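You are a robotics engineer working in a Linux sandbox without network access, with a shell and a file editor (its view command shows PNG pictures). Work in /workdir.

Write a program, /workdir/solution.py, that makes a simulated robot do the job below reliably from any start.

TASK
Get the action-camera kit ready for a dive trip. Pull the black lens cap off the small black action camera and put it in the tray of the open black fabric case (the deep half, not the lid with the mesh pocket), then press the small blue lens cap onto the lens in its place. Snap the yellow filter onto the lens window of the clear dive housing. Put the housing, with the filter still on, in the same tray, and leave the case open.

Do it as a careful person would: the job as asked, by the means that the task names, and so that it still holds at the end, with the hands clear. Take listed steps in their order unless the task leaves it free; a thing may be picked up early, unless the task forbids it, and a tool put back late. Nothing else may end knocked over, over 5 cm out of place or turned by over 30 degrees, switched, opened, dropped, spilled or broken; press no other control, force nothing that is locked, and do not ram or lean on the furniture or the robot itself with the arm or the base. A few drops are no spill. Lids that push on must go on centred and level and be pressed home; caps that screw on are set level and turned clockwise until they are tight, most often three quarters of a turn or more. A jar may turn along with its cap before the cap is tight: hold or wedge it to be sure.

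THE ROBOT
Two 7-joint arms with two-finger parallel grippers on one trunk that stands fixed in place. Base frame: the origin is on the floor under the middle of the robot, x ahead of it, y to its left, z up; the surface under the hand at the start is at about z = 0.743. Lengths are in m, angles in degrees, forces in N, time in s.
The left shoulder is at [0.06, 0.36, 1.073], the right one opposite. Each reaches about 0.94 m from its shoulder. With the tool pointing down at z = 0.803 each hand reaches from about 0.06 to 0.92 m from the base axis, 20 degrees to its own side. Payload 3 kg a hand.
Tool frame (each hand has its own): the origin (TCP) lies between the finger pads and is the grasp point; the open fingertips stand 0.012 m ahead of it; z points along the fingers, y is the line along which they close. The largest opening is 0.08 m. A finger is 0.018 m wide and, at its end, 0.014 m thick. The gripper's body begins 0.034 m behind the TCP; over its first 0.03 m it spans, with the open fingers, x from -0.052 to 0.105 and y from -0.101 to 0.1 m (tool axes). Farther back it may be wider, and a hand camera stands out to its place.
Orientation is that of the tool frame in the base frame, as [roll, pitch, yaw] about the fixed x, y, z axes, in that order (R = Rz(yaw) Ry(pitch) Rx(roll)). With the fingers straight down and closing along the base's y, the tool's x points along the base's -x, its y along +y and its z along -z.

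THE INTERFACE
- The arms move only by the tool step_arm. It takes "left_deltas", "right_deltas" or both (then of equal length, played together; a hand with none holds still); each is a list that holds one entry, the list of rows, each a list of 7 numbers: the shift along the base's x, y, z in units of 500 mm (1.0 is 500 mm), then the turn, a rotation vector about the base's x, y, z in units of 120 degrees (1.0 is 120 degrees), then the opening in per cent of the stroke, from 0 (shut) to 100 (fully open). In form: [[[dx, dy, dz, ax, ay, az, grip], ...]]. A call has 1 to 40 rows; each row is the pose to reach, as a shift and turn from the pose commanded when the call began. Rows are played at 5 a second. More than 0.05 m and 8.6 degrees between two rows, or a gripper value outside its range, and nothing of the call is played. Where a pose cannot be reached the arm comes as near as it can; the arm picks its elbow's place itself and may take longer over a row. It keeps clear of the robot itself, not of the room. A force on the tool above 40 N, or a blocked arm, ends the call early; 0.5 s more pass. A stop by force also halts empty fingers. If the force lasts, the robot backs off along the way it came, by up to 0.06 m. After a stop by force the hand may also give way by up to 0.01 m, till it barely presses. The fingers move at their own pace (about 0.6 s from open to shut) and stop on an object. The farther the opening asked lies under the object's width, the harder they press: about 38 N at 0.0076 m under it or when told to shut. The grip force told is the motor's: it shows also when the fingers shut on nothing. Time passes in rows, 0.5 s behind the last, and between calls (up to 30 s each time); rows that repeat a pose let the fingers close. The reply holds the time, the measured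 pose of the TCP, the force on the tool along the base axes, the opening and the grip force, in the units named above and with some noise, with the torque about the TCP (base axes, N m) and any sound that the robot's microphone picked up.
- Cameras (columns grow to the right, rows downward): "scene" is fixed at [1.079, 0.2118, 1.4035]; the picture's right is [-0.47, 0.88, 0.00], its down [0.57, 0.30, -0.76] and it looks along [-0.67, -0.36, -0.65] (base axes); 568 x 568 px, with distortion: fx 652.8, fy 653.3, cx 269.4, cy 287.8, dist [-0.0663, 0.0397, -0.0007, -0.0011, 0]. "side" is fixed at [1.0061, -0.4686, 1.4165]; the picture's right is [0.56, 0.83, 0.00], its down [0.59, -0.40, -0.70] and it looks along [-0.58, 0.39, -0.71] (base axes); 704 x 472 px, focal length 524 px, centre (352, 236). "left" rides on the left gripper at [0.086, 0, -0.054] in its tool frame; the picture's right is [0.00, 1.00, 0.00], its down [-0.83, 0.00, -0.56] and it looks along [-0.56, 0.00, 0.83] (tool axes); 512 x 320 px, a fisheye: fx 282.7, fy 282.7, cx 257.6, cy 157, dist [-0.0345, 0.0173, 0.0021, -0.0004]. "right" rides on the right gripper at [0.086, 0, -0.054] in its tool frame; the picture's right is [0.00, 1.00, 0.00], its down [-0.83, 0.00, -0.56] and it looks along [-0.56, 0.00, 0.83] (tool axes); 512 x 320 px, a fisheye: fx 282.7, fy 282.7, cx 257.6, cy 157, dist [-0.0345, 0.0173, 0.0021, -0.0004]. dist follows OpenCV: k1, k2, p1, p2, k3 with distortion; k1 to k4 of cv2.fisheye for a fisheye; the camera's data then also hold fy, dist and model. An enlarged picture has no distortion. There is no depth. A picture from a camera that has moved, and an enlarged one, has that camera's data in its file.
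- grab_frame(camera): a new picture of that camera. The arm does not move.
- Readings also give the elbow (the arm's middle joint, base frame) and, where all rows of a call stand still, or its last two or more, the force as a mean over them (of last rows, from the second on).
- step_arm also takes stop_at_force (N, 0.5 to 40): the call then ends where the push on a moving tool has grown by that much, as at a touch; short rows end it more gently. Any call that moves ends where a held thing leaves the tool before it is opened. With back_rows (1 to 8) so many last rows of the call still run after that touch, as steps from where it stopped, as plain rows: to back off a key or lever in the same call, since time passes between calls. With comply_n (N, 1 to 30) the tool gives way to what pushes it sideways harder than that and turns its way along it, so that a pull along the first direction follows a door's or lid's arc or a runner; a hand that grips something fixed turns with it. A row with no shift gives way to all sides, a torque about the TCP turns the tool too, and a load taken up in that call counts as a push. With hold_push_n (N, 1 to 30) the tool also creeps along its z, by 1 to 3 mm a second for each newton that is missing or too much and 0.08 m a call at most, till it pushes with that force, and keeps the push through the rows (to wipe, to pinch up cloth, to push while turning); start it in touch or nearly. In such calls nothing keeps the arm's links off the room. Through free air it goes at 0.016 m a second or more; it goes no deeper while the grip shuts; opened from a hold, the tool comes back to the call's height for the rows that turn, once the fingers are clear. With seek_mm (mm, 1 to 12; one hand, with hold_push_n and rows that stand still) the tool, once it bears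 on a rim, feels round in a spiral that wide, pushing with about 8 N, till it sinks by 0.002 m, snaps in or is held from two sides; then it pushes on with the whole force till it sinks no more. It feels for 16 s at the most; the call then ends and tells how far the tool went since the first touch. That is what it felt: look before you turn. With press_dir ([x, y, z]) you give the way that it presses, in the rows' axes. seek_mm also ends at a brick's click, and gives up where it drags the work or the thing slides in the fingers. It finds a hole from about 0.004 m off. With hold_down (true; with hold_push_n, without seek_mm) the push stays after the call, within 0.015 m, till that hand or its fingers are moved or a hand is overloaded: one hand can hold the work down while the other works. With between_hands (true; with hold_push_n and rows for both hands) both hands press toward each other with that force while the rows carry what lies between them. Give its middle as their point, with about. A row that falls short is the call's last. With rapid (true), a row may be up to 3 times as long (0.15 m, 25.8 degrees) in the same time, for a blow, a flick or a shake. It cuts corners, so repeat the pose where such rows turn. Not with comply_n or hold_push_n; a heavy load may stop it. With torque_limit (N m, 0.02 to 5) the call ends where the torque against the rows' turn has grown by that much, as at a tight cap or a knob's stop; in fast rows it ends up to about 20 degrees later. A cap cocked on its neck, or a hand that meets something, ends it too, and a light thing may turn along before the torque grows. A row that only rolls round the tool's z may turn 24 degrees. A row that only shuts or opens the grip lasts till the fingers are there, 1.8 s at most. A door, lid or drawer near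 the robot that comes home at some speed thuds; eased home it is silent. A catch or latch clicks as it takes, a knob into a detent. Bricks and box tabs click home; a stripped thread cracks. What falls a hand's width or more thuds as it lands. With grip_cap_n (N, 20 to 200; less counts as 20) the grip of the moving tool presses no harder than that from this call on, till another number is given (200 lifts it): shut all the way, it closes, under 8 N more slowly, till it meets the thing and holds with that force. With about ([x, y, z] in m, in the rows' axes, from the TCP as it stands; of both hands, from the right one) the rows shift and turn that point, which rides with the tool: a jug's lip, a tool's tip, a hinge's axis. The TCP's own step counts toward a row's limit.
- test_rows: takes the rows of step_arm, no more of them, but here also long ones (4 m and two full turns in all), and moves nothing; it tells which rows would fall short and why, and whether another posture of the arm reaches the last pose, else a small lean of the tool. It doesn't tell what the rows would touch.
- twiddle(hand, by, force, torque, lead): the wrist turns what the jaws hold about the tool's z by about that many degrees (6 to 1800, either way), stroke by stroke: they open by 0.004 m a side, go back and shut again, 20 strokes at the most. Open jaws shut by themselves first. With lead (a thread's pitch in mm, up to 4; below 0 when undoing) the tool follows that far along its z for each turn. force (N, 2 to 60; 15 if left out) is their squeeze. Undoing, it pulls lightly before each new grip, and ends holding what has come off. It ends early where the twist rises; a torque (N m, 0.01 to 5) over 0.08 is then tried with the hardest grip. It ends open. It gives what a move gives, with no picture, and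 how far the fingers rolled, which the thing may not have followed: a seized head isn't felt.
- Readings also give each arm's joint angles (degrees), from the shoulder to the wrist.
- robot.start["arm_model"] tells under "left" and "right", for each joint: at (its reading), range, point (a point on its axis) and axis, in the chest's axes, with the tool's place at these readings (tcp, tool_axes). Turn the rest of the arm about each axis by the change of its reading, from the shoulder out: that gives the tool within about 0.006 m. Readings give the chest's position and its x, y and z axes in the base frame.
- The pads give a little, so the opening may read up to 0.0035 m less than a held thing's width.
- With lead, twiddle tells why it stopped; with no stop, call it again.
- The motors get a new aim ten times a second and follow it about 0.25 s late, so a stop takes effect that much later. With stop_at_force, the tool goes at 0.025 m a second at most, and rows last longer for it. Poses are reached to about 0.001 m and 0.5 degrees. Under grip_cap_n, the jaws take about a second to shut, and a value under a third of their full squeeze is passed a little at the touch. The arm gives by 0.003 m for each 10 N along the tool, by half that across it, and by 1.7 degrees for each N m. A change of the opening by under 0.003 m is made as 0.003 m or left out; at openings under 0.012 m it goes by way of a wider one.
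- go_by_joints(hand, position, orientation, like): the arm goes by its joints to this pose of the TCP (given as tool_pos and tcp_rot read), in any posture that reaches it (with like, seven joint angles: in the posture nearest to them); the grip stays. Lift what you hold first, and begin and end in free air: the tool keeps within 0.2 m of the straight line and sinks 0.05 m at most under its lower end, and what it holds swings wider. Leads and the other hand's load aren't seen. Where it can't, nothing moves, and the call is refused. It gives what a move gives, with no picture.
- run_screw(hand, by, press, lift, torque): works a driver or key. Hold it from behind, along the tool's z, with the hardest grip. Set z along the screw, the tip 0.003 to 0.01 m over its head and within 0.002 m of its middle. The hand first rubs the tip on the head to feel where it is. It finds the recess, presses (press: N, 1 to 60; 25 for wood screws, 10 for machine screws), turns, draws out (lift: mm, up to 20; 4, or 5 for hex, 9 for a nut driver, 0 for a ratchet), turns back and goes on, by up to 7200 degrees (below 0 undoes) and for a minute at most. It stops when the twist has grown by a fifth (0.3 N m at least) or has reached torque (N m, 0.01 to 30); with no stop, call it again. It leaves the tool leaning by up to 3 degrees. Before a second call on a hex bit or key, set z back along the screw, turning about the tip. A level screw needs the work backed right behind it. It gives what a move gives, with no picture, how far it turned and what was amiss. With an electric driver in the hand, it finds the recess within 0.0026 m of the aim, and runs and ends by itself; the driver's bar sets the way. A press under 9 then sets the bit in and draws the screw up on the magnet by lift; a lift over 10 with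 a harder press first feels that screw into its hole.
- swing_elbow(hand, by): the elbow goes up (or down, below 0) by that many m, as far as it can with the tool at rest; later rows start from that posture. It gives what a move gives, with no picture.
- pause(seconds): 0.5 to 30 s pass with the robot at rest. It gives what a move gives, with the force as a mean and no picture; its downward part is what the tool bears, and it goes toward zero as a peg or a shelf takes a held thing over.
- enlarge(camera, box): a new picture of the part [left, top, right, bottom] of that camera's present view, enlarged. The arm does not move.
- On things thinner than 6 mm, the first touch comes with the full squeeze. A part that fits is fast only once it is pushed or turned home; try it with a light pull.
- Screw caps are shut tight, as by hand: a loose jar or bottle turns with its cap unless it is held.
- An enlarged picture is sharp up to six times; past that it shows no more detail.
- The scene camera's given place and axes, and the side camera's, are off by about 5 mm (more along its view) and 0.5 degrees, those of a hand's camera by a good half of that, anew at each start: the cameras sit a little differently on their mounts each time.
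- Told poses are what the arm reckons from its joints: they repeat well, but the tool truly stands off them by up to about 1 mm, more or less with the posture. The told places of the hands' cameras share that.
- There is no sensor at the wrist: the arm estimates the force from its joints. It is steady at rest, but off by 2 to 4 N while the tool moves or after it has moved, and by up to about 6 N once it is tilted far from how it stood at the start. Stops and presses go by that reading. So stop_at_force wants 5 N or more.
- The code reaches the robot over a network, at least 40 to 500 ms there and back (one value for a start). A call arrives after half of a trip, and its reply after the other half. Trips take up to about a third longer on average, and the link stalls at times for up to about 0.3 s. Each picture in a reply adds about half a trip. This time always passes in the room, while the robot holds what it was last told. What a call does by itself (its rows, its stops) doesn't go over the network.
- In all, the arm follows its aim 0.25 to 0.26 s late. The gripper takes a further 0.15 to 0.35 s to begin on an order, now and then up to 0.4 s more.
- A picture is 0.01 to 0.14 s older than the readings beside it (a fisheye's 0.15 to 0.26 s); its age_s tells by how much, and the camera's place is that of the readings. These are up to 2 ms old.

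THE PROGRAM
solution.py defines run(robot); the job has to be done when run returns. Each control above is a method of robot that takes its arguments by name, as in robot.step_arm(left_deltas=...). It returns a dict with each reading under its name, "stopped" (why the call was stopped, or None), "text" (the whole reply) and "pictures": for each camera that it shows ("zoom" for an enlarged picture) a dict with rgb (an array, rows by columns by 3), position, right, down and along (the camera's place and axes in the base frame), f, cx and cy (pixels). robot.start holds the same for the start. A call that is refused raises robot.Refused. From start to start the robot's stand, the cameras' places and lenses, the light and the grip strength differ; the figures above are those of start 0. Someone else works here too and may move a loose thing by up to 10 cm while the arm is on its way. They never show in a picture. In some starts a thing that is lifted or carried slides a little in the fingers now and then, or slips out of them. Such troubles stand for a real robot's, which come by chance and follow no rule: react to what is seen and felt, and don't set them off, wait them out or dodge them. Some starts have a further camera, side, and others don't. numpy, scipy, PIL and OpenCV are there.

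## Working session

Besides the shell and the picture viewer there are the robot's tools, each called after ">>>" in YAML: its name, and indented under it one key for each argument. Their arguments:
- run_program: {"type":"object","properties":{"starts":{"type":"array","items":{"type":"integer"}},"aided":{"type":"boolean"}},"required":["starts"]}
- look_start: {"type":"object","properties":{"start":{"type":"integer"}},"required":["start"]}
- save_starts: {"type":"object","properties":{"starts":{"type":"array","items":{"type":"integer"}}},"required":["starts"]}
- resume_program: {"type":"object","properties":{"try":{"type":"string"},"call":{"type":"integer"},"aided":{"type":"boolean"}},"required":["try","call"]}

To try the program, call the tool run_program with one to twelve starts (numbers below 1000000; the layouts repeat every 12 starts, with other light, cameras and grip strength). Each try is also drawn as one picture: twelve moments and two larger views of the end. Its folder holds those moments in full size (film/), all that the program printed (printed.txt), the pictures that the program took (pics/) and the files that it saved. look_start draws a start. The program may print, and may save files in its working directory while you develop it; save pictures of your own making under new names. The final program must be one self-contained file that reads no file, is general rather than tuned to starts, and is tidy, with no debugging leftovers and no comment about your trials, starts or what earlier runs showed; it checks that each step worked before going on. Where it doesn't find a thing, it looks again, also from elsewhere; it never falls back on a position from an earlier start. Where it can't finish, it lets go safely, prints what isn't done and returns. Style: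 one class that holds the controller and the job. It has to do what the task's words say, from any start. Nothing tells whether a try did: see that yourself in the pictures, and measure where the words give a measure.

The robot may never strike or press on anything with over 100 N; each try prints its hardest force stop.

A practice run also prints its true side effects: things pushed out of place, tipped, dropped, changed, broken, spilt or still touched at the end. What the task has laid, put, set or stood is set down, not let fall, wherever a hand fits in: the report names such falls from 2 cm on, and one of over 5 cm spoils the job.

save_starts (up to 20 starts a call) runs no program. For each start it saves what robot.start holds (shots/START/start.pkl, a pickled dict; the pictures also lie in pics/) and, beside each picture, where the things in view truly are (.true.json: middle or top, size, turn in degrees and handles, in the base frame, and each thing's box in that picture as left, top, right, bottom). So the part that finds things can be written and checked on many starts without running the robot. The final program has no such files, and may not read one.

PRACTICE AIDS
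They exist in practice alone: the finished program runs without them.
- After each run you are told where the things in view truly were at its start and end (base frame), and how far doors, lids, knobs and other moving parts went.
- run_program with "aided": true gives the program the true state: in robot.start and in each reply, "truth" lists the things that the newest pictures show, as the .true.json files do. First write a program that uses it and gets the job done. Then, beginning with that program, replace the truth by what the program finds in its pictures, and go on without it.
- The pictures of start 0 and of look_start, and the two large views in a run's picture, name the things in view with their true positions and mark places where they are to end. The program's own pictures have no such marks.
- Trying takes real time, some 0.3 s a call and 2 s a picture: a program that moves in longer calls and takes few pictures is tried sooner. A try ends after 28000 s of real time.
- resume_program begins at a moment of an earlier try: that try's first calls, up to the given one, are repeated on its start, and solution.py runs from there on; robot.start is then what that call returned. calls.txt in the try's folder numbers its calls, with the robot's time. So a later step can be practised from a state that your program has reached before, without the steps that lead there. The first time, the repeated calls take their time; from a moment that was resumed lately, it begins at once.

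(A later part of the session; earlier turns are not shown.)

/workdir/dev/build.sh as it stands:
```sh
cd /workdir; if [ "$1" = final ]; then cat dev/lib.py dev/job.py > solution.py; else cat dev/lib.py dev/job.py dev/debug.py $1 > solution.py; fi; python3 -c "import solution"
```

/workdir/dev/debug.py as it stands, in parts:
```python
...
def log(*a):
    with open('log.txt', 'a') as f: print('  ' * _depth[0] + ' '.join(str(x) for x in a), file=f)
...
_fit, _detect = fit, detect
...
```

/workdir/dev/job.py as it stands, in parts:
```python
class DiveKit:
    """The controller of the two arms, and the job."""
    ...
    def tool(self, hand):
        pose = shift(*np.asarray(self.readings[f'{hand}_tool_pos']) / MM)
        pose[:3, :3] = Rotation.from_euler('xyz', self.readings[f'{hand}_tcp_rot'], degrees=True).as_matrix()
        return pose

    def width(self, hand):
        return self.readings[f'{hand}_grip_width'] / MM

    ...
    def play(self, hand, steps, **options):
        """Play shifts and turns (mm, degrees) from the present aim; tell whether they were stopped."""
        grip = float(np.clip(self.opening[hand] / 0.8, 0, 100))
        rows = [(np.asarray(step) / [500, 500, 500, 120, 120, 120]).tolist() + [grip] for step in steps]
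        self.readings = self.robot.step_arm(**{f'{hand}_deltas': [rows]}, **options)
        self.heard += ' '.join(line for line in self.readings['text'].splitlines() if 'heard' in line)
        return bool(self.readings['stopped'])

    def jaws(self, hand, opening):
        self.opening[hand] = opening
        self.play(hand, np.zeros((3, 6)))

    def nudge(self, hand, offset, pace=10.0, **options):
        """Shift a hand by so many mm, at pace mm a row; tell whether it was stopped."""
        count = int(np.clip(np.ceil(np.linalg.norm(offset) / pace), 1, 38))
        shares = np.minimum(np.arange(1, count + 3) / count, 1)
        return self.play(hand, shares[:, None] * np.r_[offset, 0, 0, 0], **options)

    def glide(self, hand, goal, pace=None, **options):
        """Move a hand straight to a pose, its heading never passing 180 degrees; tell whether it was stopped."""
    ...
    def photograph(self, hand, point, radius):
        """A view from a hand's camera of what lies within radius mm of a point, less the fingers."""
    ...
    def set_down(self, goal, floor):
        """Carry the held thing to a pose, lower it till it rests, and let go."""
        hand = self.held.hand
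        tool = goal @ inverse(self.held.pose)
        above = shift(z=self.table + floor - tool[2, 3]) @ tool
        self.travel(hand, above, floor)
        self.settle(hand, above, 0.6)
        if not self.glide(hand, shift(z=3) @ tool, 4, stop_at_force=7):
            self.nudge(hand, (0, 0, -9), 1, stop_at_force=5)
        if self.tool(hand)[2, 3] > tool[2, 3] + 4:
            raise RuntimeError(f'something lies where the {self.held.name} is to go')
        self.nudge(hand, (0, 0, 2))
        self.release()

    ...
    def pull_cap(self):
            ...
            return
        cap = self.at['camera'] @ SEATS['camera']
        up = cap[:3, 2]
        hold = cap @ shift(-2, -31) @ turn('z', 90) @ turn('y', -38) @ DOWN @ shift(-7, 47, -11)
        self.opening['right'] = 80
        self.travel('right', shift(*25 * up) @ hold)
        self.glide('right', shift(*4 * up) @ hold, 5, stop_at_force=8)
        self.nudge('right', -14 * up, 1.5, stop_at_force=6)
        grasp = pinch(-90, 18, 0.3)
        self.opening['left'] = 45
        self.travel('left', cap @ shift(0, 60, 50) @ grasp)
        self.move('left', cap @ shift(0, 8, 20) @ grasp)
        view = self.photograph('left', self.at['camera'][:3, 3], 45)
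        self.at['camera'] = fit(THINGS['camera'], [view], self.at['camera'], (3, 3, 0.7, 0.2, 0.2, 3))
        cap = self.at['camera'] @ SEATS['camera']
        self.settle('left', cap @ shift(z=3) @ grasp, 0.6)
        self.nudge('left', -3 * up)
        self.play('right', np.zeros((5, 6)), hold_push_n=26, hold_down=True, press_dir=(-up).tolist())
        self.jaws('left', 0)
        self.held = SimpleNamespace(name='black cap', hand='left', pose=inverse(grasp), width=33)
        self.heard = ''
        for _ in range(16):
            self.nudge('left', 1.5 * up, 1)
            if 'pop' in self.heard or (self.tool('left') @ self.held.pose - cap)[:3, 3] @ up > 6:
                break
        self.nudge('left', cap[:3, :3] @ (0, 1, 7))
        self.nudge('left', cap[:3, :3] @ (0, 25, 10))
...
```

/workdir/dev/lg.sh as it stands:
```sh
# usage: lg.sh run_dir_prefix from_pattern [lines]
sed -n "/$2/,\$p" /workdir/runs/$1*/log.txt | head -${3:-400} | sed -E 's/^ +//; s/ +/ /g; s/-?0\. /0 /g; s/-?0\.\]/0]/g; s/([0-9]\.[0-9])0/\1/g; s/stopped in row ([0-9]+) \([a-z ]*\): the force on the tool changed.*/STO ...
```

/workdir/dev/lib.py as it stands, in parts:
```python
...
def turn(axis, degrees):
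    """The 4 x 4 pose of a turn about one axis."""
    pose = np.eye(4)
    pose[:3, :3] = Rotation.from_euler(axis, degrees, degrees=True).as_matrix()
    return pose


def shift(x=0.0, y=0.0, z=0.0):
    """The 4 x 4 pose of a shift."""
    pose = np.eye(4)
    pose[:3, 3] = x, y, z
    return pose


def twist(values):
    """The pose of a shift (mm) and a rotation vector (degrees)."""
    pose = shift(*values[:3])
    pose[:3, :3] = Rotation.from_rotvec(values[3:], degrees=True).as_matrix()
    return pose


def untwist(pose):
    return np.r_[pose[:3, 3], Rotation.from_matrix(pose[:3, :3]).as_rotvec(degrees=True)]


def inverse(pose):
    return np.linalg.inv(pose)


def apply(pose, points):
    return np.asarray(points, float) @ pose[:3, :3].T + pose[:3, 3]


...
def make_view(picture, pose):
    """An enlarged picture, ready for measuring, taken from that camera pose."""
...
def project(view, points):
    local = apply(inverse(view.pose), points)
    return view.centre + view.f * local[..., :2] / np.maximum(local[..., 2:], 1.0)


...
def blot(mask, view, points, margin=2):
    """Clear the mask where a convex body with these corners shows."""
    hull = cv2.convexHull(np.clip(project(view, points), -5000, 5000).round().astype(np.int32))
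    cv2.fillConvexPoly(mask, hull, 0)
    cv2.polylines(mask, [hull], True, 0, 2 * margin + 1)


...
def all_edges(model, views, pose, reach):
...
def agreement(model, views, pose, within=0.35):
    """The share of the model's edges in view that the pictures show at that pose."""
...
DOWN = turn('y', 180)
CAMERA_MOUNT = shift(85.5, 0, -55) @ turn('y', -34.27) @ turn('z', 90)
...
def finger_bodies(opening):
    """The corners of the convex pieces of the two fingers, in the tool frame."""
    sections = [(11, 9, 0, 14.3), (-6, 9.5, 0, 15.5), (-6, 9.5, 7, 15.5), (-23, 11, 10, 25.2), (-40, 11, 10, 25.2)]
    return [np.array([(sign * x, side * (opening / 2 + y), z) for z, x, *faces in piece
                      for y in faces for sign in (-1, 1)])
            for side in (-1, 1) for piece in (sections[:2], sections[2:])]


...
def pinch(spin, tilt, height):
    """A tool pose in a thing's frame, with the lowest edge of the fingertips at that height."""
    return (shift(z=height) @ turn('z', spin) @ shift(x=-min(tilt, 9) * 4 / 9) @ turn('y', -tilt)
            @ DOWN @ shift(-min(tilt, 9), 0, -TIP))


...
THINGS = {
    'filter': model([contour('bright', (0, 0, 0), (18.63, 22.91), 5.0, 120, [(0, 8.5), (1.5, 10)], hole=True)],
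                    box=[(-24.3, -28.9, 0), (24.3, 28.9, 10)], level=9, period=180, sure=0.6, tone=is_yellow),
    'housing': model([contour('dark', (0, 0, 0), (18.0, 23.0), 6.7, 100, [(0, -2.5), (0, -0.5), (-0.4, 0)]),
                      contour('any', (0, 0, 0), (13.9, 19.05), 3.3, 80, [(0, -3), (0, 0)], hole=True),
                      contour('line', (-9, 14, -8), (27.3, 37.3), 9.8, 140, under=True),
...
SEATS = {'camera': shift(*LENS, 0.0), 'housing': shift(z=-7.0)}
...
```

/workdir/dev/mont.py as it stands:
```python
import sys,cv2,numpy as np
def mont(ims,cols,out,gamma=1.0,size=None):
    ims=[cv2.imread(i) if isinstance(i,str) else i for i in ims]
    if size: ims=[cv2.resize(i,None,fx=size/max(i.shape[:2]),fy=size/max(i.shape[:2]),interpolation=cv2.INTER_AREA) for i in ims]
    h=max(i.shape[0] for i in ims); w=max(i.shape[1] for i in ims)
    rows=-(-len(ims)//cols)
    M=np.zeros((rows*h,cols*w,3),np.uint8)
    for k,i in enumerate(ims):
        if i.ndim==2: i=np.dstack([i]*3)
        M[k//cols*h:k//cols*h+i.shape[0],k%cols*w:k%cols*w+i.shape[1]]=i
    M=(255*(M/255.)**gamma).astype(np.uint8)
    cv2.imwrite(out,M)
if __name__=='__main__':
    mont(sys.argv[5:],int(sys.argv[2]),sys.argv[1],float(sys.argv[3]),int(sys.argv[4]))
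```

```bash
cd /workdir && sh dev/lg.sh 010 "< locate" 32
```

```text
< locate [ns(id=6),ns(id=7)]
#31 t70 r [-72.6 -13.1 -9.8 24.6 -33.4 83.7] -> (553.7 -232.9 832.8 | h85.49 t-37.7,-4.27) F [-1.8 2.2 -0.1] w79.9/80 g 0.2 
#32 t71 r [ -0.4 -0.2 -28.2 -0.2 0 0 ] -> (553.0 -233.1 804.3 | h85.39 t-37.7,-4.27) F [0.8 1.0 -2.5] w79.9/80 g 0.0 
#33 t73 r [ 1.8 -0.2 -20.7 -0.2 0 0.1] G -> (554.6 -233.9 783.4 | h85.5 t-37.3,-4.45) F [-0.4 1.6 -1.7] w79.9/80 g 0.0 
#34 t75 r [ 1. -0.2 -14. 0 0 0 ] G -> (555.2 -233.5 779.5 | h85.56 t-37.3,-4.77) F [-0.9 1.7 -1.4] w79.9/80 g 0.0 STOP6
#35 t79 l [ 207.6 -644.5 -139.6 -11.8 -17.5 -94.7] -> (607.4 -145.2 833.8 | h-94.56 t-18.1,4.09) F [-1.3 -1.0 0.4] w44.8/45 g 0.1 
#36 t80 l [ -2. -52.5 -29.3 -0.2 -0.1 0 ] -> (604.5 -197.9 804.2 | h-94.53 t-18.6,4.36) F [-1.0 -1.7 -0.2] w44.8/45 g 0.0 
#37 view 8 left
fit camera [8] (614.84 -220.12 770.35 | h-4.74 t4.24,-0.31) d [ 1.71 1.14 -0.49 0.05 0.01 -0.2 ] agree [0.52]
> settle left (607.84 -204.85 787.2 | h-94.72 t-18.26,4.24) 0.6
#38 t82 l [ 3.3 -7. -17. 0.4 0.1 -0.2] -> (609.2 -204.9 788.0 | h-94.65 t-18.2,4.08) F [-0.7 -2.1 0.8] w44.8/45 g 0.1 
#39 t83 l [-1.1 0 -0.6 0 0 0 ] -> (608.1 -205.4 787.1 | h-94.55 t-18.2,4.08) F [-0.2 -1.7 0.4] w44.8/45 g 0.0 
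#40 t84 l [ 0.2 0 -3. 0 0 0 ] -> (608.3 -205.5 783.7 | h-94.55 t-18.2,4.08) F [-0.7 -2.1 0.5] w44.8/45 g 0.0 
#41 t86 r [0 0 0 0 0 0] hold_push_n hold_down press_dir -> (558.4 -235.4 777.6 | h85.59 t-37.2,-7.08) F [3.2 2.5 21.9] w79.9/80 g 0.0 
#42 t88 l [0 0 0 0 0 0] -> (609.6 -203.7 785.7 | h-94.42 t-18.3,4.46) F [-0.6 -0.1 2.3] w31.9/0 g 38.2 
#43 t89 l [-0.1 0 1.5 0 0 0 ] -> (609.6 -203.7 785.7 | h-94.4 t-18.2,4.56) F [1.2 -1.8 -0.6] w31.9/0 g 38.0 
#44 t90 l [-0.1 0 1.5 0 0 0 ] -> (609.6 -203.7 785.7 | h-94.4 t-18.2,4.56) F [1.9 -2.6 -2.3] w31.9/0 g 38.6 
#45 t92 l [-0.1 0 1.5 0 0 0 ] -> (609.5 -203.7 785.8 | h-94.33 t-18.2,4.46) F [3.1 -3.7 -5.4] w31.9/0 g 38.1 
#46 t93 l [-0.1 0 1.5 0 0 0 ] -> (608.4 -203.7 790.1 | h-94.8 t-18.2,4.56) F [2.6 0.1 1.1] w31.5/0 g 37.6 heard: pop
#47 t94 l [-0.4 1.1 7. 0 0 0 ] -> (606.8 -203.6 797.0 | h-94.83 t-18.2,4.46) F [0.4 -2.7 -0.6] w31.4/0 g 38.2 
#48 t96 l [ 1.3 25. 9.8 0 0 0 ] -> (607.9 -178.6 806.8 | h-94.93 t-18.2,4.46) F [-2.3 -1.1 0.6] w31.4/0 g 38.5 
#49 t98 r [-1.8 0.3 24.9 0 0 0 ] -> (554.1 -233.0 792.1 | h85.61 t-37.4,-4.29) F [0.3 2.4 -1.2] w79.9/80 g 0.1 
#50 t99 r [ -5.5 -39.5 30.1 0 0 0 ] -> (548.8 -273.2 822.1 | h85.51 t-37.4,-4.29) F [0.1 2.1 -1.1] w79.9/80 g 0.0 
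#51 t100 r [ 0 0 10.3 0 0 0 ] -> (548.4 -272.9 832.6 | h85.58 t-37.4,-4.21) F [-0.6 2.4 -1.4] w79.9/80 g 0.1 
#52 t104 r [-148.4 -227.1 139.8 -24.7 33.3 -83.6] -> (399.4 -500.5 972.9 | h0.2 t0.1,-0.0) F [-0.3 0.9 -1.6] w79.9/80 g 0.1 
> free_spot
< free_spot (589.57 -118.41 742.45 | h115.12 t0.0,0.0)
> set_down (589.57 -118.41 742.45 | h115.12 t0.0,0.0) 60
#53 t109 l [-18.1 61.1 -4.8 -4.2 3.3 119.9] -> (590.0 -118.0 802.3 | h24.99 t-17.9,0.29) F [-1.2 -2.2 2.0] w30.7/0 g 37.9 
> settle left (590.34 -118.05 802.45 | h25.12 t-18.0,0.0) 0.6
#54 t112 l [ 0.3 0 -42.4 -0.2 -0.2 0.1] G -> (590.8 -117.7 763.0 | h25.37 t-17.9,-0.1) F [-2.8 -1.0 2.1] w30.7/0 g 38.0 STOP12
!! RuntimeError something lies where the black cap is to go
```

View /workdir/runs/010_start0/film.png

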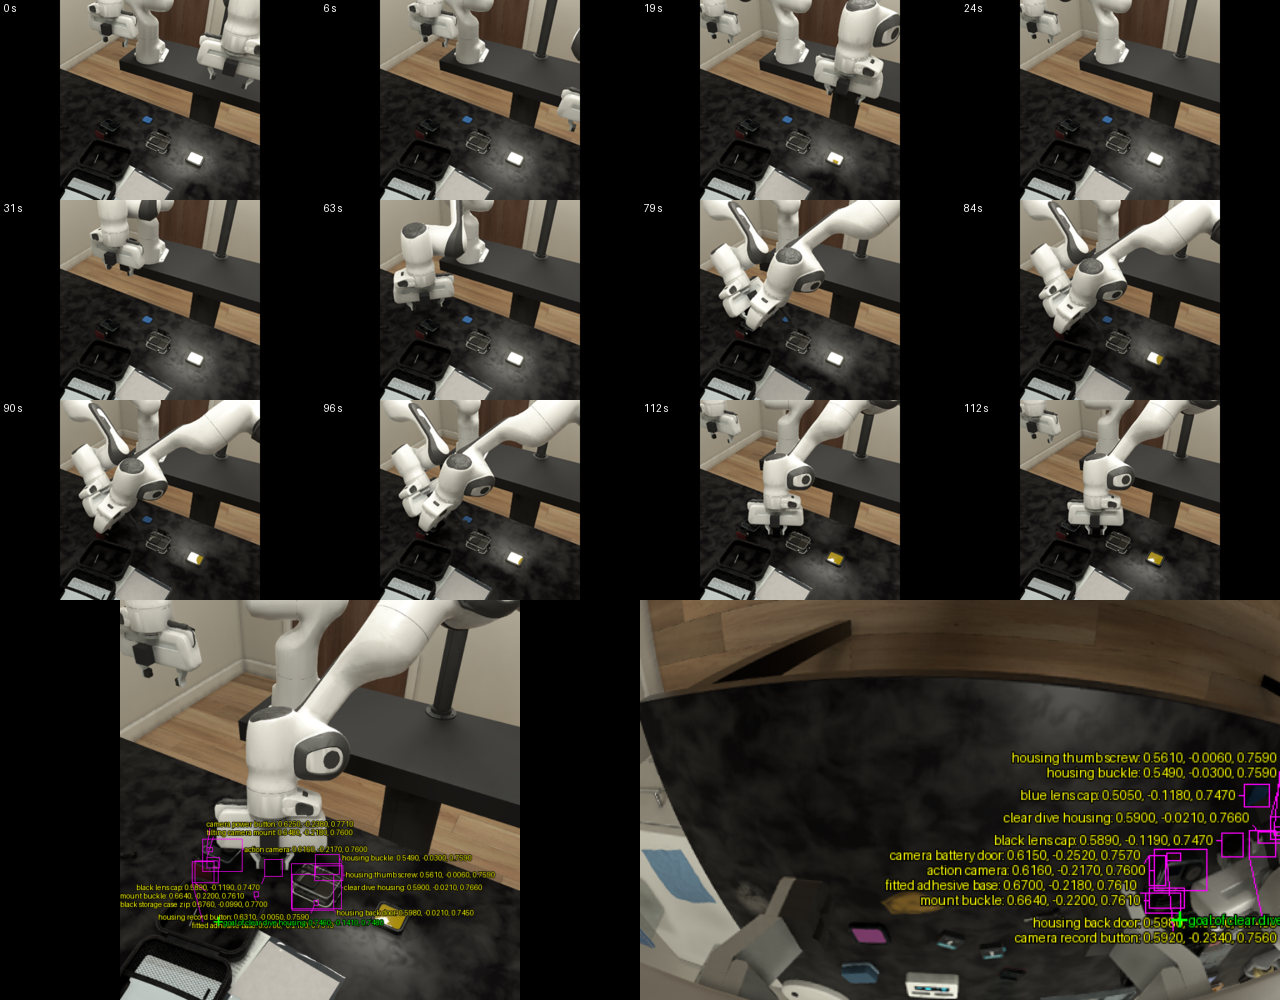

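```bash
cd /workdir && cat > dev/x2.py <<'EOF'
def run(robot):
    s=DiveKit(robot); s.opening={'left':45,'right':80}
    s.mount={'left':CAMERA_MOUNT@twist([1.65,-1.54,-4,.05,0,.12]),'right':CAMERA_MOUNT@twist([2.84,1.39,-.93,-.04,-.4,-.31])}
    cap=shift(614.84,-220.12,770.35)@turn('z',-4.74)@turn('y',-4.4)@SEATS['camera']; up=cap[:3,2]
    def see():
        v=s.photograph('left',apply(s.tool('left'),(0,0,10)),32)
        s.pose=inverse(v.tool)@_fit(THINGS['black cap'],[v],v.tool@s.pose,(1,3,3,6,2,2))
        log('   inhand',untwist(pinch(-90,18,0)@s.pose),agreement(THINGS['black cap'],[v],v.tool@s.pose))
    s.pose=inverse(pinch(-90,18,0))
    s.nudge('left',-3*up)
    s.play('right', np.zeros((5, 6)), hold_push_n=26, hold_down=True, press_dir=(-up).tolist())
    see()
    s.jaws('left',0); see()
    for _ in range(16):
        s.nudge('left', 2 * up, 1)
        if 'pop' in s.heard: break
    see()
    s.nudge('left', cap[:3, :3] @ (0, 1, 7)); s.nudge('left', cap[:3, :3] @ (0, 25, 10)); see()
    for i in range(3):
        s.readings=robot.pause(seconds=10); log(s.width('left')); see()
    s.glide('left',shift(590,-118,802)@turn('z',25)@turn('y',-18)@DOWN,25); see()
EOF
sh dev/build.sh dev/x2.py
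cat > dev/vw.py <<'EOF'
import sys,pickle,glob; sys.path.insert(0,'/workdir/dev')
from lib import *
from mont import mont
np.set_printoptions(suppress=True,precision=2,linewidth=170)
def load(run,i):
    d=pickle.load(open(glob.glob(f'/workdir/runs/{run}/v{int(i):03d}.pkl')[0],'rb'))
    d['rgb']=cv2.imdecode(d['png'],1); v=make_view(d,d['pose']); v.tool=d['tool']; v.d=d; v.id=int(i)
    for piece in finger_bodies(d['width']): blot(v.clear,v,apply(v.tool,piece))
    return v
def pic(v,gamma=.6): return (255*(v.d['rgb'][...,::-1]/255.)**gamma).astype(np.uint8).copy()
def draw(v,m,pose,im=None,reach=.6):
    im=pic(v) if im is None else im
    for e in all_edges(m,[v],pose,reach):
        for u,f in zip(project(v,apply(pose,e.points)),e.found): cv2.circle(im,tuple((u*8).round().astype(int)),7,(0,255,0) if f else (0,0,255),-1,cv2.LINE_AA,3)
    return im
if __name__=='__main__':
    # vw.py cols size run id id ... [run id ...]
    ims=[]
    for a in sys.argv[3:]:
        if '_' in a: run=a; continue
        im=pic(load(run,a)); cv2.putText(im,run+' '+a,(5,20),0,.6,(0,255,255),2); ims.append(im)
    mont(ims,int(sys.argv[1]),'/workdir/dev/out/a.png',1,int(sys.argv[2]))
EOF
```

```text
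(no output)
```

>>> resume_program:
  try: "010_start0"
  call: 40

```text
start 0: the program crashed; ended at 84 s after 0 calls; force stops 0; side effects: camera is still touched; picture: runs/011_start0/film.png
truly, at the start (base frame, m): action camera middle [0.615, -0.221, 0.76], turned -95.0 degrees; clear dive housing middle [0.59, -0.021, 0.766], turned -92.0 degrees; black storage case tray top [0.746, -0.141, 0.748], turned -82.0 degrees; yellow dive filter middle [0.593, 0.119, 0.748], turned -92.0 degrees; camera record button middle [0.59, -0.236, 0.756], slid to -0.0 (shut 0.0, open 0.001); housing thumb screw middle [0.561, -0.006, 0.759], turned to 0.0 degrees (shut 0.0, open 180.0); housing latch middle [0.6, 0.021, 0.756], turned to -0.0 degrees (shut 0.0, open 80.0); black lens cap middle [0.608, -0.205, 0.774], turned -95.0 degrees; camera power button middle [0.623, -0.243, 0.771], slid to -0.0 (shut 0.0, open 0.001); camera battery door middle [0.612, -0.255, 0.757], turned to 0.2 degrees (shut 0.0, open 90.0); housing buckle middle [0.549, -0.03, 0.759], turned to 0.0 degrees (shut 0.0, open -50.0); blue lens cap middle [0.505, -0.118, 0.747], turned -92.0 degrees; housing record button middle [0.631, -0.005, 0.759], slid to -0.0 (shut 0.0, open 0.003); mount thumb screw middle [0.648, -0.247, 0.76], turned to 0.0 degrees (shut 0.0, open 180.0); housing back door middle [0.598, -0.021, 0.745], turned to -0.0 degrees (shut 0.0, open 150.0); tilting camera mount middle [0.647, -0.224, 0.76], turned -95.0 degrees
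truly, at the end (base frame, m): action camera middle [0.616, -0.221, 0.76], turned -95.0 degrees; clear dive housing middle [0.59, -0.021, 0.766], turned -92.0 degrees; black storage case tray top [0.746, -0.141, 0.748], turned -82.0 degrees; black lens cap middle [0.608, -0.205, 0.774], turned -95.0 degrees; camera power button middle [0.623, -0.242, 0.771], slid to -0.0 (shut 0.0, open 0.001); camera record button middle [0.59, -0.236, 0.756], slid to -0.0 (shut 0.0, open 0.001); tilting camera mount middle [0.648, -0.223, 0.76], turned -95.0 degrees; battery door slide lock middle [0.622, -0.255, 0.769], slid to -0.0 (shut 0.0, open 0.005); camera battery door middle [0.612, -0.255, 0.757], turned to 0.2 degrees (shut 0.0, open 90.0); mount thumb screw middle [0.649, -0.247, 0.76], turned to 0.0 degrees (shut 0.0, open 180.0); mount buckle middle [0.663, -0.226, 0.761], turned to 0.0 degrees (shut 0.0, open 50.0); fitted adhesive base middle [0.669, -0.225, 0.761], turned -98.0 degrees; black storage case zip middle [0.676, -0.099, 0.77], slid to 0.0 (shut 0.104, open 0.0); blue lens cap middle [0.505, -0.118, 0.747], turned -92.0 degrees; steel pin middle [0.754, -0.179, 0.75], turned -72.0 degrees; black storage case middle [0.748, -0.141, 0.761], turned -82.0 degrees
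truly, parts that move: camera record button slides from 0 (shut) to 1 (open) mm: -0 at the start, -0 to -0 on the way, -0 at the end; housing thumb screw turns from 0 (shut) to 180 (open) degrees: 0 at the start, 0 to 0 on the way, 0 at the end; housing latch turns from 0 (shut) to 80 (open) degrees: -0 at the start, -0 to -0 on the way, -0 at the end; camera power button slides from 0 (shut) to 1 (open) mm: -0 at the start, -0 to -0 on the way, -0 at the end; camera battery door turns from 0 (shut) to 90 (open) degrees: 0.2 at the start, 0.2 to 0.2 on the way, 0.2 at the end; housing buckle turns from 0 (shut) to -50 (open) degrees: 0 at the start, 0 to 0 on the way, 0 at the end; housing record button slides from 0 (shut) to 3 (open) mm: -0 at the start, -0 to -0 on the way, -0 at the end; mount thumb screw turns from 0 (shut) to 180 (open) degrees: 0 at the start, 0 to 0 on the way, 0 at the end
Traceback (most recent call last):
  File "solution.py", line 927, in run
    s=DiveKit(robot); s.opening={'left':45,'right':80}
  File "solution.py", line 470, in __init__
    self.told_mount = {hand: inverse(self.tool(hand)) @ camera_pose(robot.start['pictures'][hand])
                                                                    ~~~~~~~~~~~~~~~~~~~~~~~^^^^^^
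KeyError: 'left'
```

```bash
cd /workdir && sh dev/lg.sh 011 "#1 " | grep -v view; python3 dev/vw.py 4 360 011_start0 0 1 2 3 4 5 6 7
```

```text
sed: can't read /workdir/runs/011*/log.txt: No such file or directory
Traceback (most recent call last):
  File "/workdir/dev/vw.py", line 21, in <module>
    im=pic(load(run,a)); cv2.putText(im,run+' '+a,(5,20),0,.6,(0,255,255),2); ims.append(im)
           ~~~~^^^^^^^
  File "/workdir/dev/vw.py", line 6, in load
    d=pickle.load(open(glob.glob(f'/workdir/runs/{run}/v{int(i):03d}.pkl')[0],'rb'))
                       ~~~~~~~~~~~~~~~~~~~~~~~~~~~~~~~~~~~~~~~~~~~~~~~~~~~^^^
IndexError: list index out of range
```

View /workdir/dev/out/a.png

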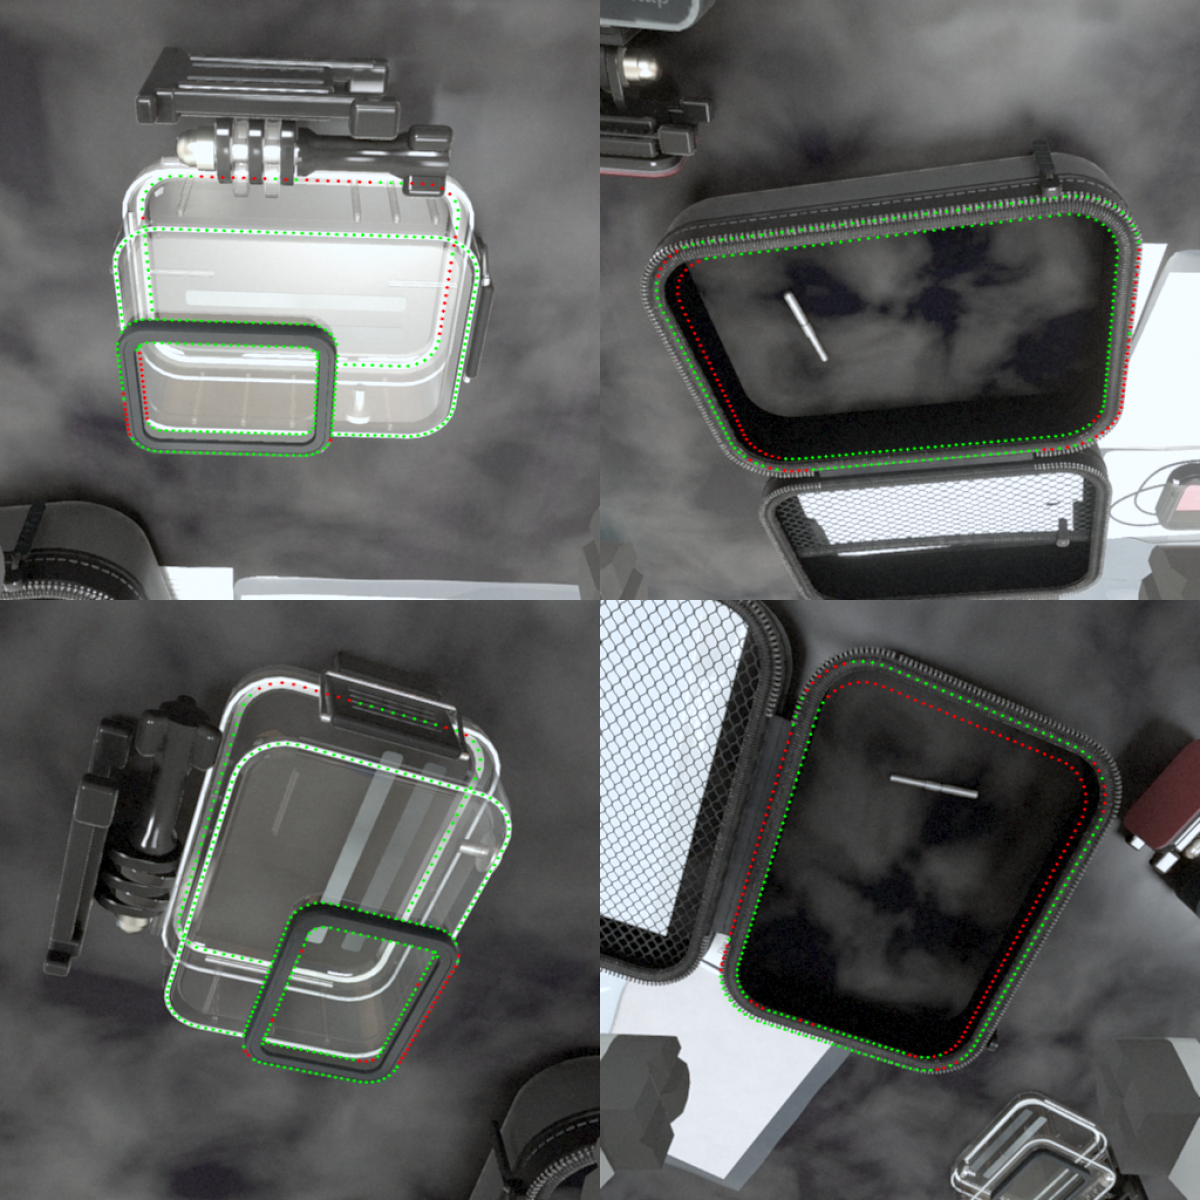

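```bash
cd /workdir && sed -i 's/^    s=DiveKit(robot); s.opening/    robot.start["pictures"]={h:robot.grab_frame(camera=h)["pictures"][h] for h in HANDS}\n    s=DiveKit(robot); s.opening/' dev/x2.py && sh dev/build.sh dev/x2.py; rm dev/out/a.png
```

```text
(no output)
```

>>> resume_program:
  try: "010_start0"
  call: 40

```text
start 0: the program ran to its end; ended at 133 s after 22 calls; force stops 1, the hardest at 44 N; side effects: camera is still touched; lens cap is still touched; picture: runs/012_start0/film.png
truly, at the start (base frame, m): action camera middle [0.615, -0.221, 0.76], turned -95.0 degrees; clear dive housing middle [0.59, -0.021, 0.766], turned -92.0 degrees; black storage case tray top [0.746, -0.141, 0.748], turned -82.0 degrees; yellow dive filter middle [0.593, 0.119, 0.748], turned -92.0 degrees; camera record button middle [0.59, -0.236, 0.756], slid to -0.0 (shut 0.0, open 0.001); housing thumb screw middle [0.561, -0.006, 0.759], turned to 0.0 degrees (shut 0.0, open 180.0); housing latch middle [0.6, 0.021, 0.756], turned to -0.0 degrees (shut 0.0, open 80.0); black lens cap middle [0.608, -0.205, 0.774], turned -95.0 degrees; camera power button middle [0.623, -0.243, 0.771], slid to -0.0 (shut 0.0, open 0.001); camera battery door middle [0.612, -0.255, 0.757], turned to 0.2 degrees (shut 0.0, open 90.0); housing buckle middle [0.549, -0.03, 0.759], turned to 0.0 degrees (shut 0.0, open -50.0); blue lens cap middle [0.505, -0.118, 0.747], turned -92.0 degrees; housing record button middle [0.631, -0.005, 0.759], slid to -0.0 (shut 0.0, open 0.003); mount thumb screw middle [0.648, -0.247, 0.76], turned to 0.0 degrees (shut 0.0, open 180.0); housing back door middle [0.598, -0.021, 0.745], turned to -0.0 degrees (shut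 0.0, open 150.0); tilting camera mount middle [0.647, -0.224, 0.76], turned -95.0 degrees
truly, at the end (base frame, m): action camera middle [0.626, -0.225, 0.76], turned -92.0 degrees; clear dive housing middle [0.59, -0.021, 0.766], turned -92.0 degrees; black storage case tray top [0.746, -0.141, 0.748], turned -82.0 degrees; black lens cap middle [0.58, -0.142, 0.792], turned -19.0 degrees; camera record button middle [0.602, -0.241, 0.756], slid to -0.0 (shut 0.0, open 0.001); camera battery door middle [0.625, -0.259, 0.757], turned to 0.2 degrees (shut 0.0, open 90.0); camera power button middle [0.635, -0.246, 0.771], slid to -0.0 (shut 0.0, open 0.001); battery door slide lock middle [0.635, -0.259, 0.769], slid to -0.0 (shut 0.0, open 0.005); tilting camera mount middle [0.659, -0.226, 0.759], turned -92.0 degrees; mount thumb screw middle [0.661, -0.249, 0.76], turned to 0.0 degrees (shut 0.0, open 180.0); blue lens cap middle [0.505, -0.118, 0.747], turned -92.0 degrees; mount buckle middle [0.674, -0.228, 0.761], turned to 0.4 degrees (shut 0.0, open 50.0); black storage case zip middle [0.676, -0.099, 0.77], slid to 0.0 (shut 0.104, open 0.0); fitted adhesive base middle [0.68, -0.226, 0.761], turned -95.0 degrees; housing buckle middle [0.549, -0.03, 0.759], turned to 0.0 degrees (shut 0.0, open -50.0); housing back door middle [0.598, -0.021, 0.745], turned to -0.0 degrees (shut 0.0, open 150.0)
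truly, parts that move: camera record button slides from 0 (shut) to 1 (open) mm: -0 at the start, -0 to -0 on the way, -0 at the end; housing thumb screw turns from 0 (shut) to 180 (open) degrees: 0 at the start, 0 to 0 on the way, 0 at the end; housing latch turns from 0 (shut) to 80 (open) degrees: -0 at the start, -0 to -0 on the way, -0 at the end; camera power button slides from 0 (shut) to 1 (open) mm: -0 at the start, -0 to -0 on the way, -0 at the end; camera battery door turns from 0 (shut) to 90 (open) degrees: 0.2 at the start, 0.2 to 0.2 on the way, 0.2 at the end; housing buckle turns from 0 (shut) to -50 (open) degrees: 0 at the start, 0 to 0 on the way, 0 at the end; housing record button slides from 0 (shut) to 3 (open) mm: -0 at the start, -0 to -0 on the way, -0 at the end; mount thumb screw turns from 0 (shut) to 180 (open) degrees: 0 at the start, 0 to 0 on the way, 0 at the end
```

```bash
cd /workdir && sh dev/lg.sh 012 "#1 " | grep -v view; python3 dev/vw.py 4 360 012_start0 0 1 2 3 4 5 6 7
```

```text
#1 t86 l [ 0.2 0 -3. 0 0 0 ] -> (608.2 -205.2 783.0 | h-94.62 t-18.3,4.46) F [-0.4 -3.9 2.4] w44.9/45 g 0.5 
#2 t88 r [0 0 0 0 0 0] hold_push_n hold_down press_dir -> (558.3 -235.2 777.7 | h85.51 t-37.1,-6.69) F [-4.2 -3.4 32.6] w79.9/80 g 0.1 
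inhand [ 1.58 1.54 1.68 -1.74 0.18 -0.34] 0.9
#4 t89 l [0 0 0 0 0 0] -> (609.9 -203.0 782.8 | h-94.33 t-18.2,4.46) F [1.1 2.9 4.6] w32.1/0 g 38.0 
inhand [ 0.91 2.39 1.44 -2.9 1.51 -0.46] 0.916393442622951
#6 t91 l [-0.2 0 2. 0 0 0 ] -> (609.9 -203.1 782.9 | h-94.34 t-18.1,4.47) F [2.4 1.2 1.3] w32.1/0 g 38.5 
#7 t92 l [-0.2 0 2. 0 0 0 ] -> (609.8 -203.2 783.0 | h-94.28 t-18.0,4.37) F [3.7 -0.1 -1.8] w32.1/0 g 38.3 
#8 t94 l [-0.2 0 2. 0 0 0 ] -> (609.1 -203.2 785.6 | h-94.54 t-18.0,4.18) F [2.7 -0.2 -2.2] w32.1/0 g 37.4 heard: pop
inhand [ 0.7 3.4 1. -5.81 1.43 -0.87] 0.8524590163934426
#10 t95 l [-0.5 1. 7. 0 0 0 ] -> (606.8 -203.8 794.0 | h-94.76 t-18.1,4.09) F [-2.2 -1.7 0.9] w32.1/0 g 37.9 
#11 t97 l [ 1.3 25. 10 0 0 0 ] -> (607.9 -179.1 804.5 | h-94.73 t-18.1,4.18) F [-0.4 -2.0 -0.6] w32.1/0 g 37.7 
inhand [ 0.75 4.09 1.34 -5.2 1.74 -0.96] 0.75
31.9
inhand [ 0.76 4.54 1.53 -4.91 1.78 -0.97] 0.75
31.9
inhand [ 0.73 4.79 1.62 -4.8 1.75 -0.91] 0.7666666666666667
31.9
inhand [ 0.82 4.57 2.13 -2.37 1.66 -1.15] 0.6333333333333333
#16 t133 l [-17.9 61.1 -2.4 -4. 3. 119.7] -> (580.0 -143.0 801.8 | h-20.05 t-20.3,0.94) F [-2.5 -3.4 -0.9] w31.9/0 g 37.9 stopped in row 13 (left hand): the force on the 
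inhand [ 0.44 3.5 2.87 0.96 1.54 -1.34] 0.916393442622951
```

View /workdir/dev/out/a.png

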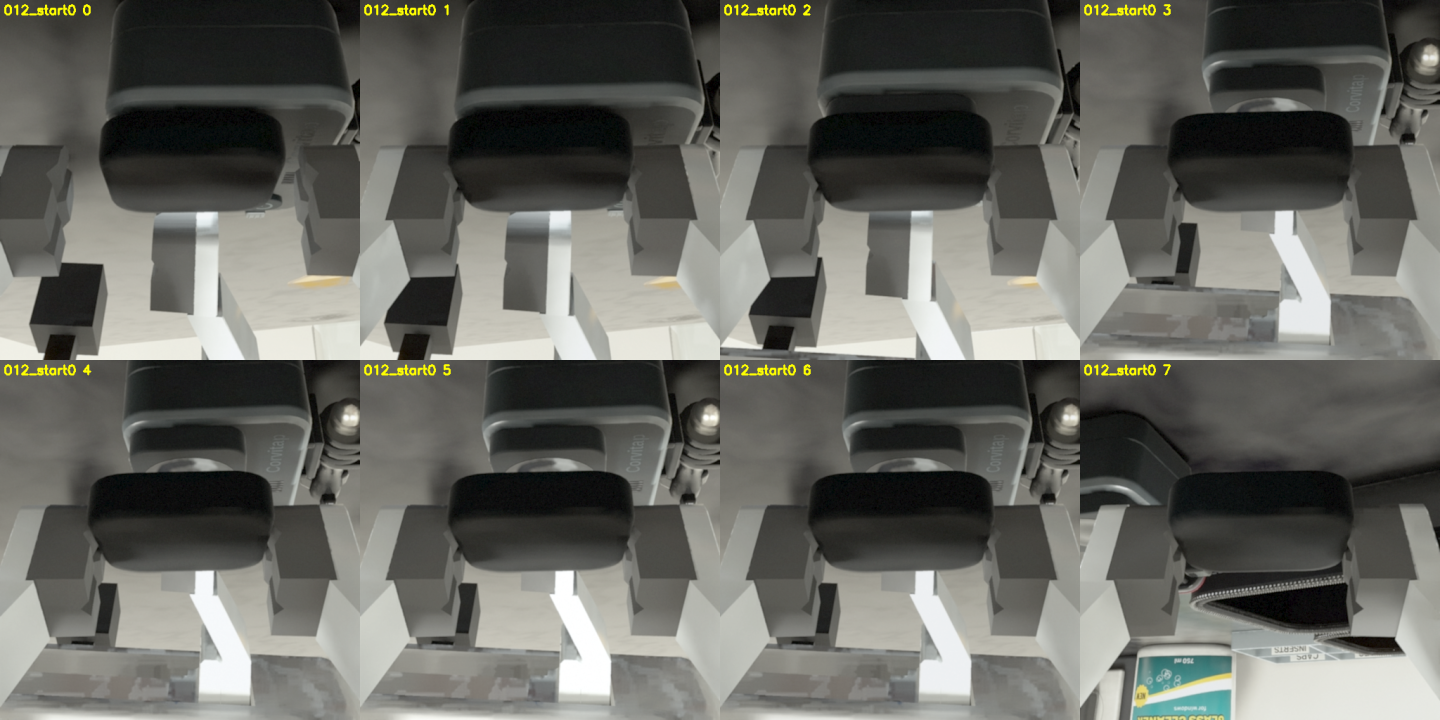

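```bash
cd /workdir
python3 - <<'EOF'
s=open('/workdir/dev/job.py').read()
s=s.replace("""        self.play('right', np.zeros((5, 6)), hold_push_n=26, hold_down=True, press_dir=(-up).tolist())
""","")
s=s.replace("""        grasp = pinch(-90, 18, 0.3)
""","""        self.play('right', np.zeros((6, 6)), hold_push_n=24, hold_down=True, press_dir=(-up).tolist())
        grasp = shift(y=2) @ pinch(-90, 18, 0)
""")
s=s.replace("self.nudge('left', -3 * up)","self.nudge('left', -6 * up, 2)")
s=s.replace("tool[2, 3] + 4:","tool[2, 3] + 7:")
open('/workdir/dev/job.py','w').write(s)
EOF
sh dev/build.sh
```

```text
(no output)
```

>>> run_program:
  starts: [0]
  aided: true

```text
start 0: the program ran to its end; ended at 155 s after 81 calls; force stops 1, the hardest at 44 N; side effects: housing is still touched; picture: runs/013_start0/film.png
truly, at the start (base frame, m): action camera middle [0.615, -0.221, 0.76], turned -95.0 degrees; clear dive housing middle [0.59, -0.021, 0.766], turned -92.0 degrees; black storage case tray top [0.746, -0.141, 0.748], turned -82.0 degrees; yellow dive filter middle [0.593, 0.119, 0.748], turned -92.0 degrees; camera record button middle [0.59, -0.236, 0.756], slid to -0.0 (shut 0.0, open 0.001); housing thumb screw middle [0.561, -0.006, 0.759], turned to 0.0 degrees (shut 0.0, open 180.0); housing latch middle [0.6, 0.021, 0.756], turned to -0.0 degrees (shut 0.0, open 80.0); black lens cap middle [0.608, -0.205, 0.774], turned -95.0 degrees; camera power button middle [0.623, -0.243, 0.771], slid to -0.0 (shut 0.0, open 0.001); camera battery door middle [0.612, -0.255, 0.757], turned to 0.2 degrees (shut 0.0, open 90.0); housing buckle middle [0.549, -0.03, 0.759], turned to 0.0 degrees (shut 0.0, open -50.0); blue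 lens cap middle [0.505, -0.118, 0.747], turned -92.0 degrees; housing record button middle [0.631, -0.005, 0.759], slid to -0.0 (shut 0.0, open 0.003); mount thumb screw middle [0.648, -0.247, 0.76], turned to 0.0 degrees (shut 0.0, open 180.0); housing back door middle [0.598, -0.021, 0.745], turned to -0.0 degrees (shut 0.0, open 150.0); tilting camera mount middle [0.647, -0.224, 0.76], turned -95.0 degrees
truly, at the end (base frame, m): action camera middle [0.631, -0.217, 0.76], turned -95.0 degrees; clear dive housing middle [0.59, -0.021, 0.766], turned -92.0 degrees; black storage case tray top [0.746, -0.141, 0.748], turned -82.0 degrees; housing back door middle [0.598, -0.021, 0.745], turned to -0.0 degrees (shut 0.0, open 150.0); housing buckle middle [0.549, -0.03, 0.759], turned to 0.0 degrees (shut 0.0, open -50.0); housing thumb screw middle [0.561, -0.006, 0.759], turned to 0.0 degrees (shut 0.0, open 180.0); housing record button middle [0.631, -0.005, 0.759], slid to -0.0 (shut 0.0, open 0.003); housing latch middle [0.6, 0.021, 0.756], turned to -0.0 degrees (shut 0.0, open 80.0); black storage case zip middle [0.676, -0.099, 0.77], slid to 0.0 (shut 0.104, open 0.0); blue lens cap middle [0.505, -0.118, 0.747], turned -92.0 degrees; black lens cap middle [0.624, -0.201, 0.774], turned -95.0 degrees; yellow dive filter middle [0.593, 0.119, 0.748], turned -92.0 degrees; black storage case middle [0.748, -0.141, 0.761], turned -82.0 degrees; contents leaflet middle [0.77, -0.084, 0.743], its own corners [[0.719, -0.044, 0.743], [0.716, -0.118, 0.743], [0.821, -0.123, 0.743], [0.824, -0.049, 0.744]], 100% lying open; tilting camera mount middle [0.664, -0.22, 0.76], turned -95.0 degrees; camera record button middle [0.606, -0.232, 0.756], slid to -0.0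 (shut 0.0, open 0.001)
truly, parts that move: camera record button slides from 0 (shut) to 1 (open) mm: -0 at the start, -0 to -0 on the way, -0 at the end; housing thumb screw turns from 0 (shut) to 180 (open) degrees: 0 at the start, 0 to 0 on the way, 0 at the end; housing latch turns from 0 (shut) to 80 (open) degrees: -0 at the start, -0 to -0 on the way, -0 at the end; camera power button slides from 0 (shut) to 1 (open) mm: -0 at the start, -0 to -0 on the way, -0 at the end; camera battery door turns from 0 (shut) to 90 (open) degrees: 0.2 at the start, 0.2 to 0.2 on the way, 0.2 at the end; housing buckle turns from 0 (shut) to -50 (open) degrees: 0 at the start, 0 to 0 on the way, 0 at the end; housing record button slides from 0 (shut) to 3 (open) mm: -0 at the start, -0 to -0 on the way, -0 at the end; mount thumb screw turns from 0 (shut) to 180 (open) degrees: 0 at the start, 0 to 0 on the way, 0 at the end
 = fn(self, *a, **k)
             ~~^^^^^^^^^^^^^^^
  File "solution.py", line 793, in stow_cap
    self.take(plan)
    ~~~~~~~~~^^^^^^
  File "solution.py", line 880, in w
    try: r = fn(self, *a, **k)
             ~~^^^^^^^^^^^^^^^
  File "solution.py", line 686, in take
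    raise RuntimeError(f'something is in the way to the {plan.name}')
RuntimeError: something is in the way to the black cap
```

```bash
cd /workdir && sh dev/lg.sh 013 "> take"
```

```text
> take ns(name=black cap,hand=right,grasp=(-0.0 0.0 13.0 | h-0.0 t-0.0,0.0),goal=(718.84 -173.21 747.22 | h8.78 t0.0,0.0),cost=158.26458145603104)
#78 t149 r [ 0 0 30.3 0 0 0 ] -> (611.1 -40.5 832.5 | h-0.1 t-0.1,0.0) F [1.6 1.5 -1.5] w48.0/48 g 0.0 stops so far: 1 the hardest at 44 N
#79 t152 r [-20 -0.4 -0.3 -0.1 0 80.6] -> (591.0 -40.8 832.4 | h80.8 t-0.0,-0.0) F [0.2 1.5 -1.7] w48.0/48 g 0.0 stops so far: 1 the hardest at 44 N
#80 t153 r [ 0.1 -0.1 -30.6 0 -0.1 -0.3] -> (591.6 -41.5 801.6 | h80.2 t0.0,0.0) F [0.2 0.0 -0.6] w48.0/48 g 0.0 stops so far: 1 the hardest at 44 N
#81 t154 r [ -0.5 0.6 -42.8 0 -0.1 0.3] G -> (591.6 -41.1 795.5 | h80.2 t-0.0,-0.1) F [0.9 -0.7 0.5] w48.2/48 g 0.8 STOP3
!! RuntimeError something is in the way to the black cap
!! RuntimeError something is in the way to the black cap
Traceback (most recent call last):
File "solution.py" line 923 in run
try: DiveKit(robot).run()
~~~~~~~~~~~~~~~~~~^^
File "solution.py" line 847 in run
self.stow_cap()
~~~~~~~~~~~~~^^
File "solution.py" line 880 in w
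try: r = fn(self *a **k)
~~^^^^^^^^^^^^^^^
File "solution.py" line 793 in stow_cap
self.take(plan)
~~~~~~~~~^^^^^^
File "solution.py" line 880 in w
try: r = fn(self *a **k)
~~^^^^^^^^^^^^^^^
File "solution.py" line 686 in take
raise RuntimeError(f'something is in the way to the {plan.name}')
RuntimeError: something is in the way to the black cap
```

```bash
cd /workdir && sh dev/lg.sh 013 "#33 " 14 260;  sh dev/lg.sh 013 "#33 " 200 | grep -E "detect|fit"
```

```text
#33 t73 r [ 2.2 0 -20.6 0.3 -0.3 -0.1] G -> (555.0 -233.0 783.0 | h85.75 t-37.6,-4.59) F [-1.3 1.5 -1.8] w79.9/80 g 0.0 
#34 t75 r [ 1.1 -0.1 -14. 0 0 0 ] G -> (555.2 -233.1 779.6 | h85.63 t-37.6,-4.75) F [0.0 1.5 -0.4] w79.9/80 g 0.0 STOP6
#35 t77 r [0 0 0 0 0 0] hold_push_n hold_down press_dir -> (558.1 -234.2 777.8 | h85.44 t-37.5,-6.81) F [1.1 2.1 22.1] w79.9/80 g 0.1 
#36 t81 l [ 207.7 -643.2 -139.7 -11.4 -17.5 -94.3] -> (606.8 -143.8 833.8 | h-94.48 t-18.3,4.27) F [-1.7 -1.7 0.0] w44.8/45 g 0.0 
#37 t83 l [ -1.3 -51.9 -29.6 0.1 -0.2 0 ] -> (606.8 -195.4 803.7 | h-94.41 t-18.1,4.85) F [-0.7 -1.5 -0.3] w44.8/45 g 0.1 
#38 view 8 left
fit camera [8] (613.19 -221.18 770.8 | h-4.76 t4.48,-0.22) d [ 0.1 -0.15 0.04 0 0 -0.28] agree [0.12]
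> settle left (606.31 -203.94 787.33 | h-94.75 t-18.17,4.48) 0.6
#39 t85 l [ -0.5 -8.5 -16.4 0 0.4 -0.3] -> (607.6 -203.6 790.2 | h-94.46 t-18.3,4.65) F [0.0 -1.6 4.8] w45.1/45 g 1.1 
#40 t86 l [-1.3 -0.3 -2.9 0.2 0.2 -0.3] -> (607.9 -203.9 789.7 | h-94.69 t-18.3,4.84) F [1.6 -1.1 8.7] w45.4/45 g 1.4 
#41 t87 l [-1.3 0 -1.9 0 0 0 ] -> (607.9 -203.7 789.6 | h-94.64 t-18.2,5.03) F [2.4 -0.4 10.1] w45.5/45 g 2.3 
#42 t88 l [-1.3 -0.2 -1.8 0 0.6 0 ] -> (607.8 -203.6 789.5 | h-94.91 t-18.1,4.85) F [4.4 -1.3 12.2] w45.6/45 g 2.9 
#43 t89 l [-1.2 -0.3 -1.7 0 0 0 ] -> (607.7 -203.6 789.4 | h-94.82 t-18.1,5.13) F [4.9 -0.1 15.3] w45.8/45 g 3.7 
#44 t90 l [-1.1 -0.3 -1.7 0 0.7 0 ] -> (607.7 -203.8 789.5 | h-94.52 t-18.4,4.74) F [5.1 1.0 17.2] w45.9/45 g 4.7 
fit camera [8] (613.19 -221.18 770.8 | h-4.76 t4.48,-0.22) d [ 0.1 -0.15 0.04 0 0 -0.28] agree [0.12]
detect case [9] (744.51 -142.51 780.64 | h8.45 t-0.4,0.12) [0.68] 2.8s
fit case [9 10] (744.57 -142.5 779.61 | h8.78 t-0.18,0.92) d [ 0.07 0 -1.03 0.8 -0.22 0.34] agree [0.58 0.33]
detect black cap [11] (591.11 -40.7 743.54 | h80.38 t-0.01,0.02) [0.7] 0.2s
fit black cap [11 12] (591.12 -40.86 743.83 | h80.47 t0.04,-0.08) d [-0.16 -0.04 0.29 -0.1 -0.05 0.09] agree [0.7 0.39]
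```

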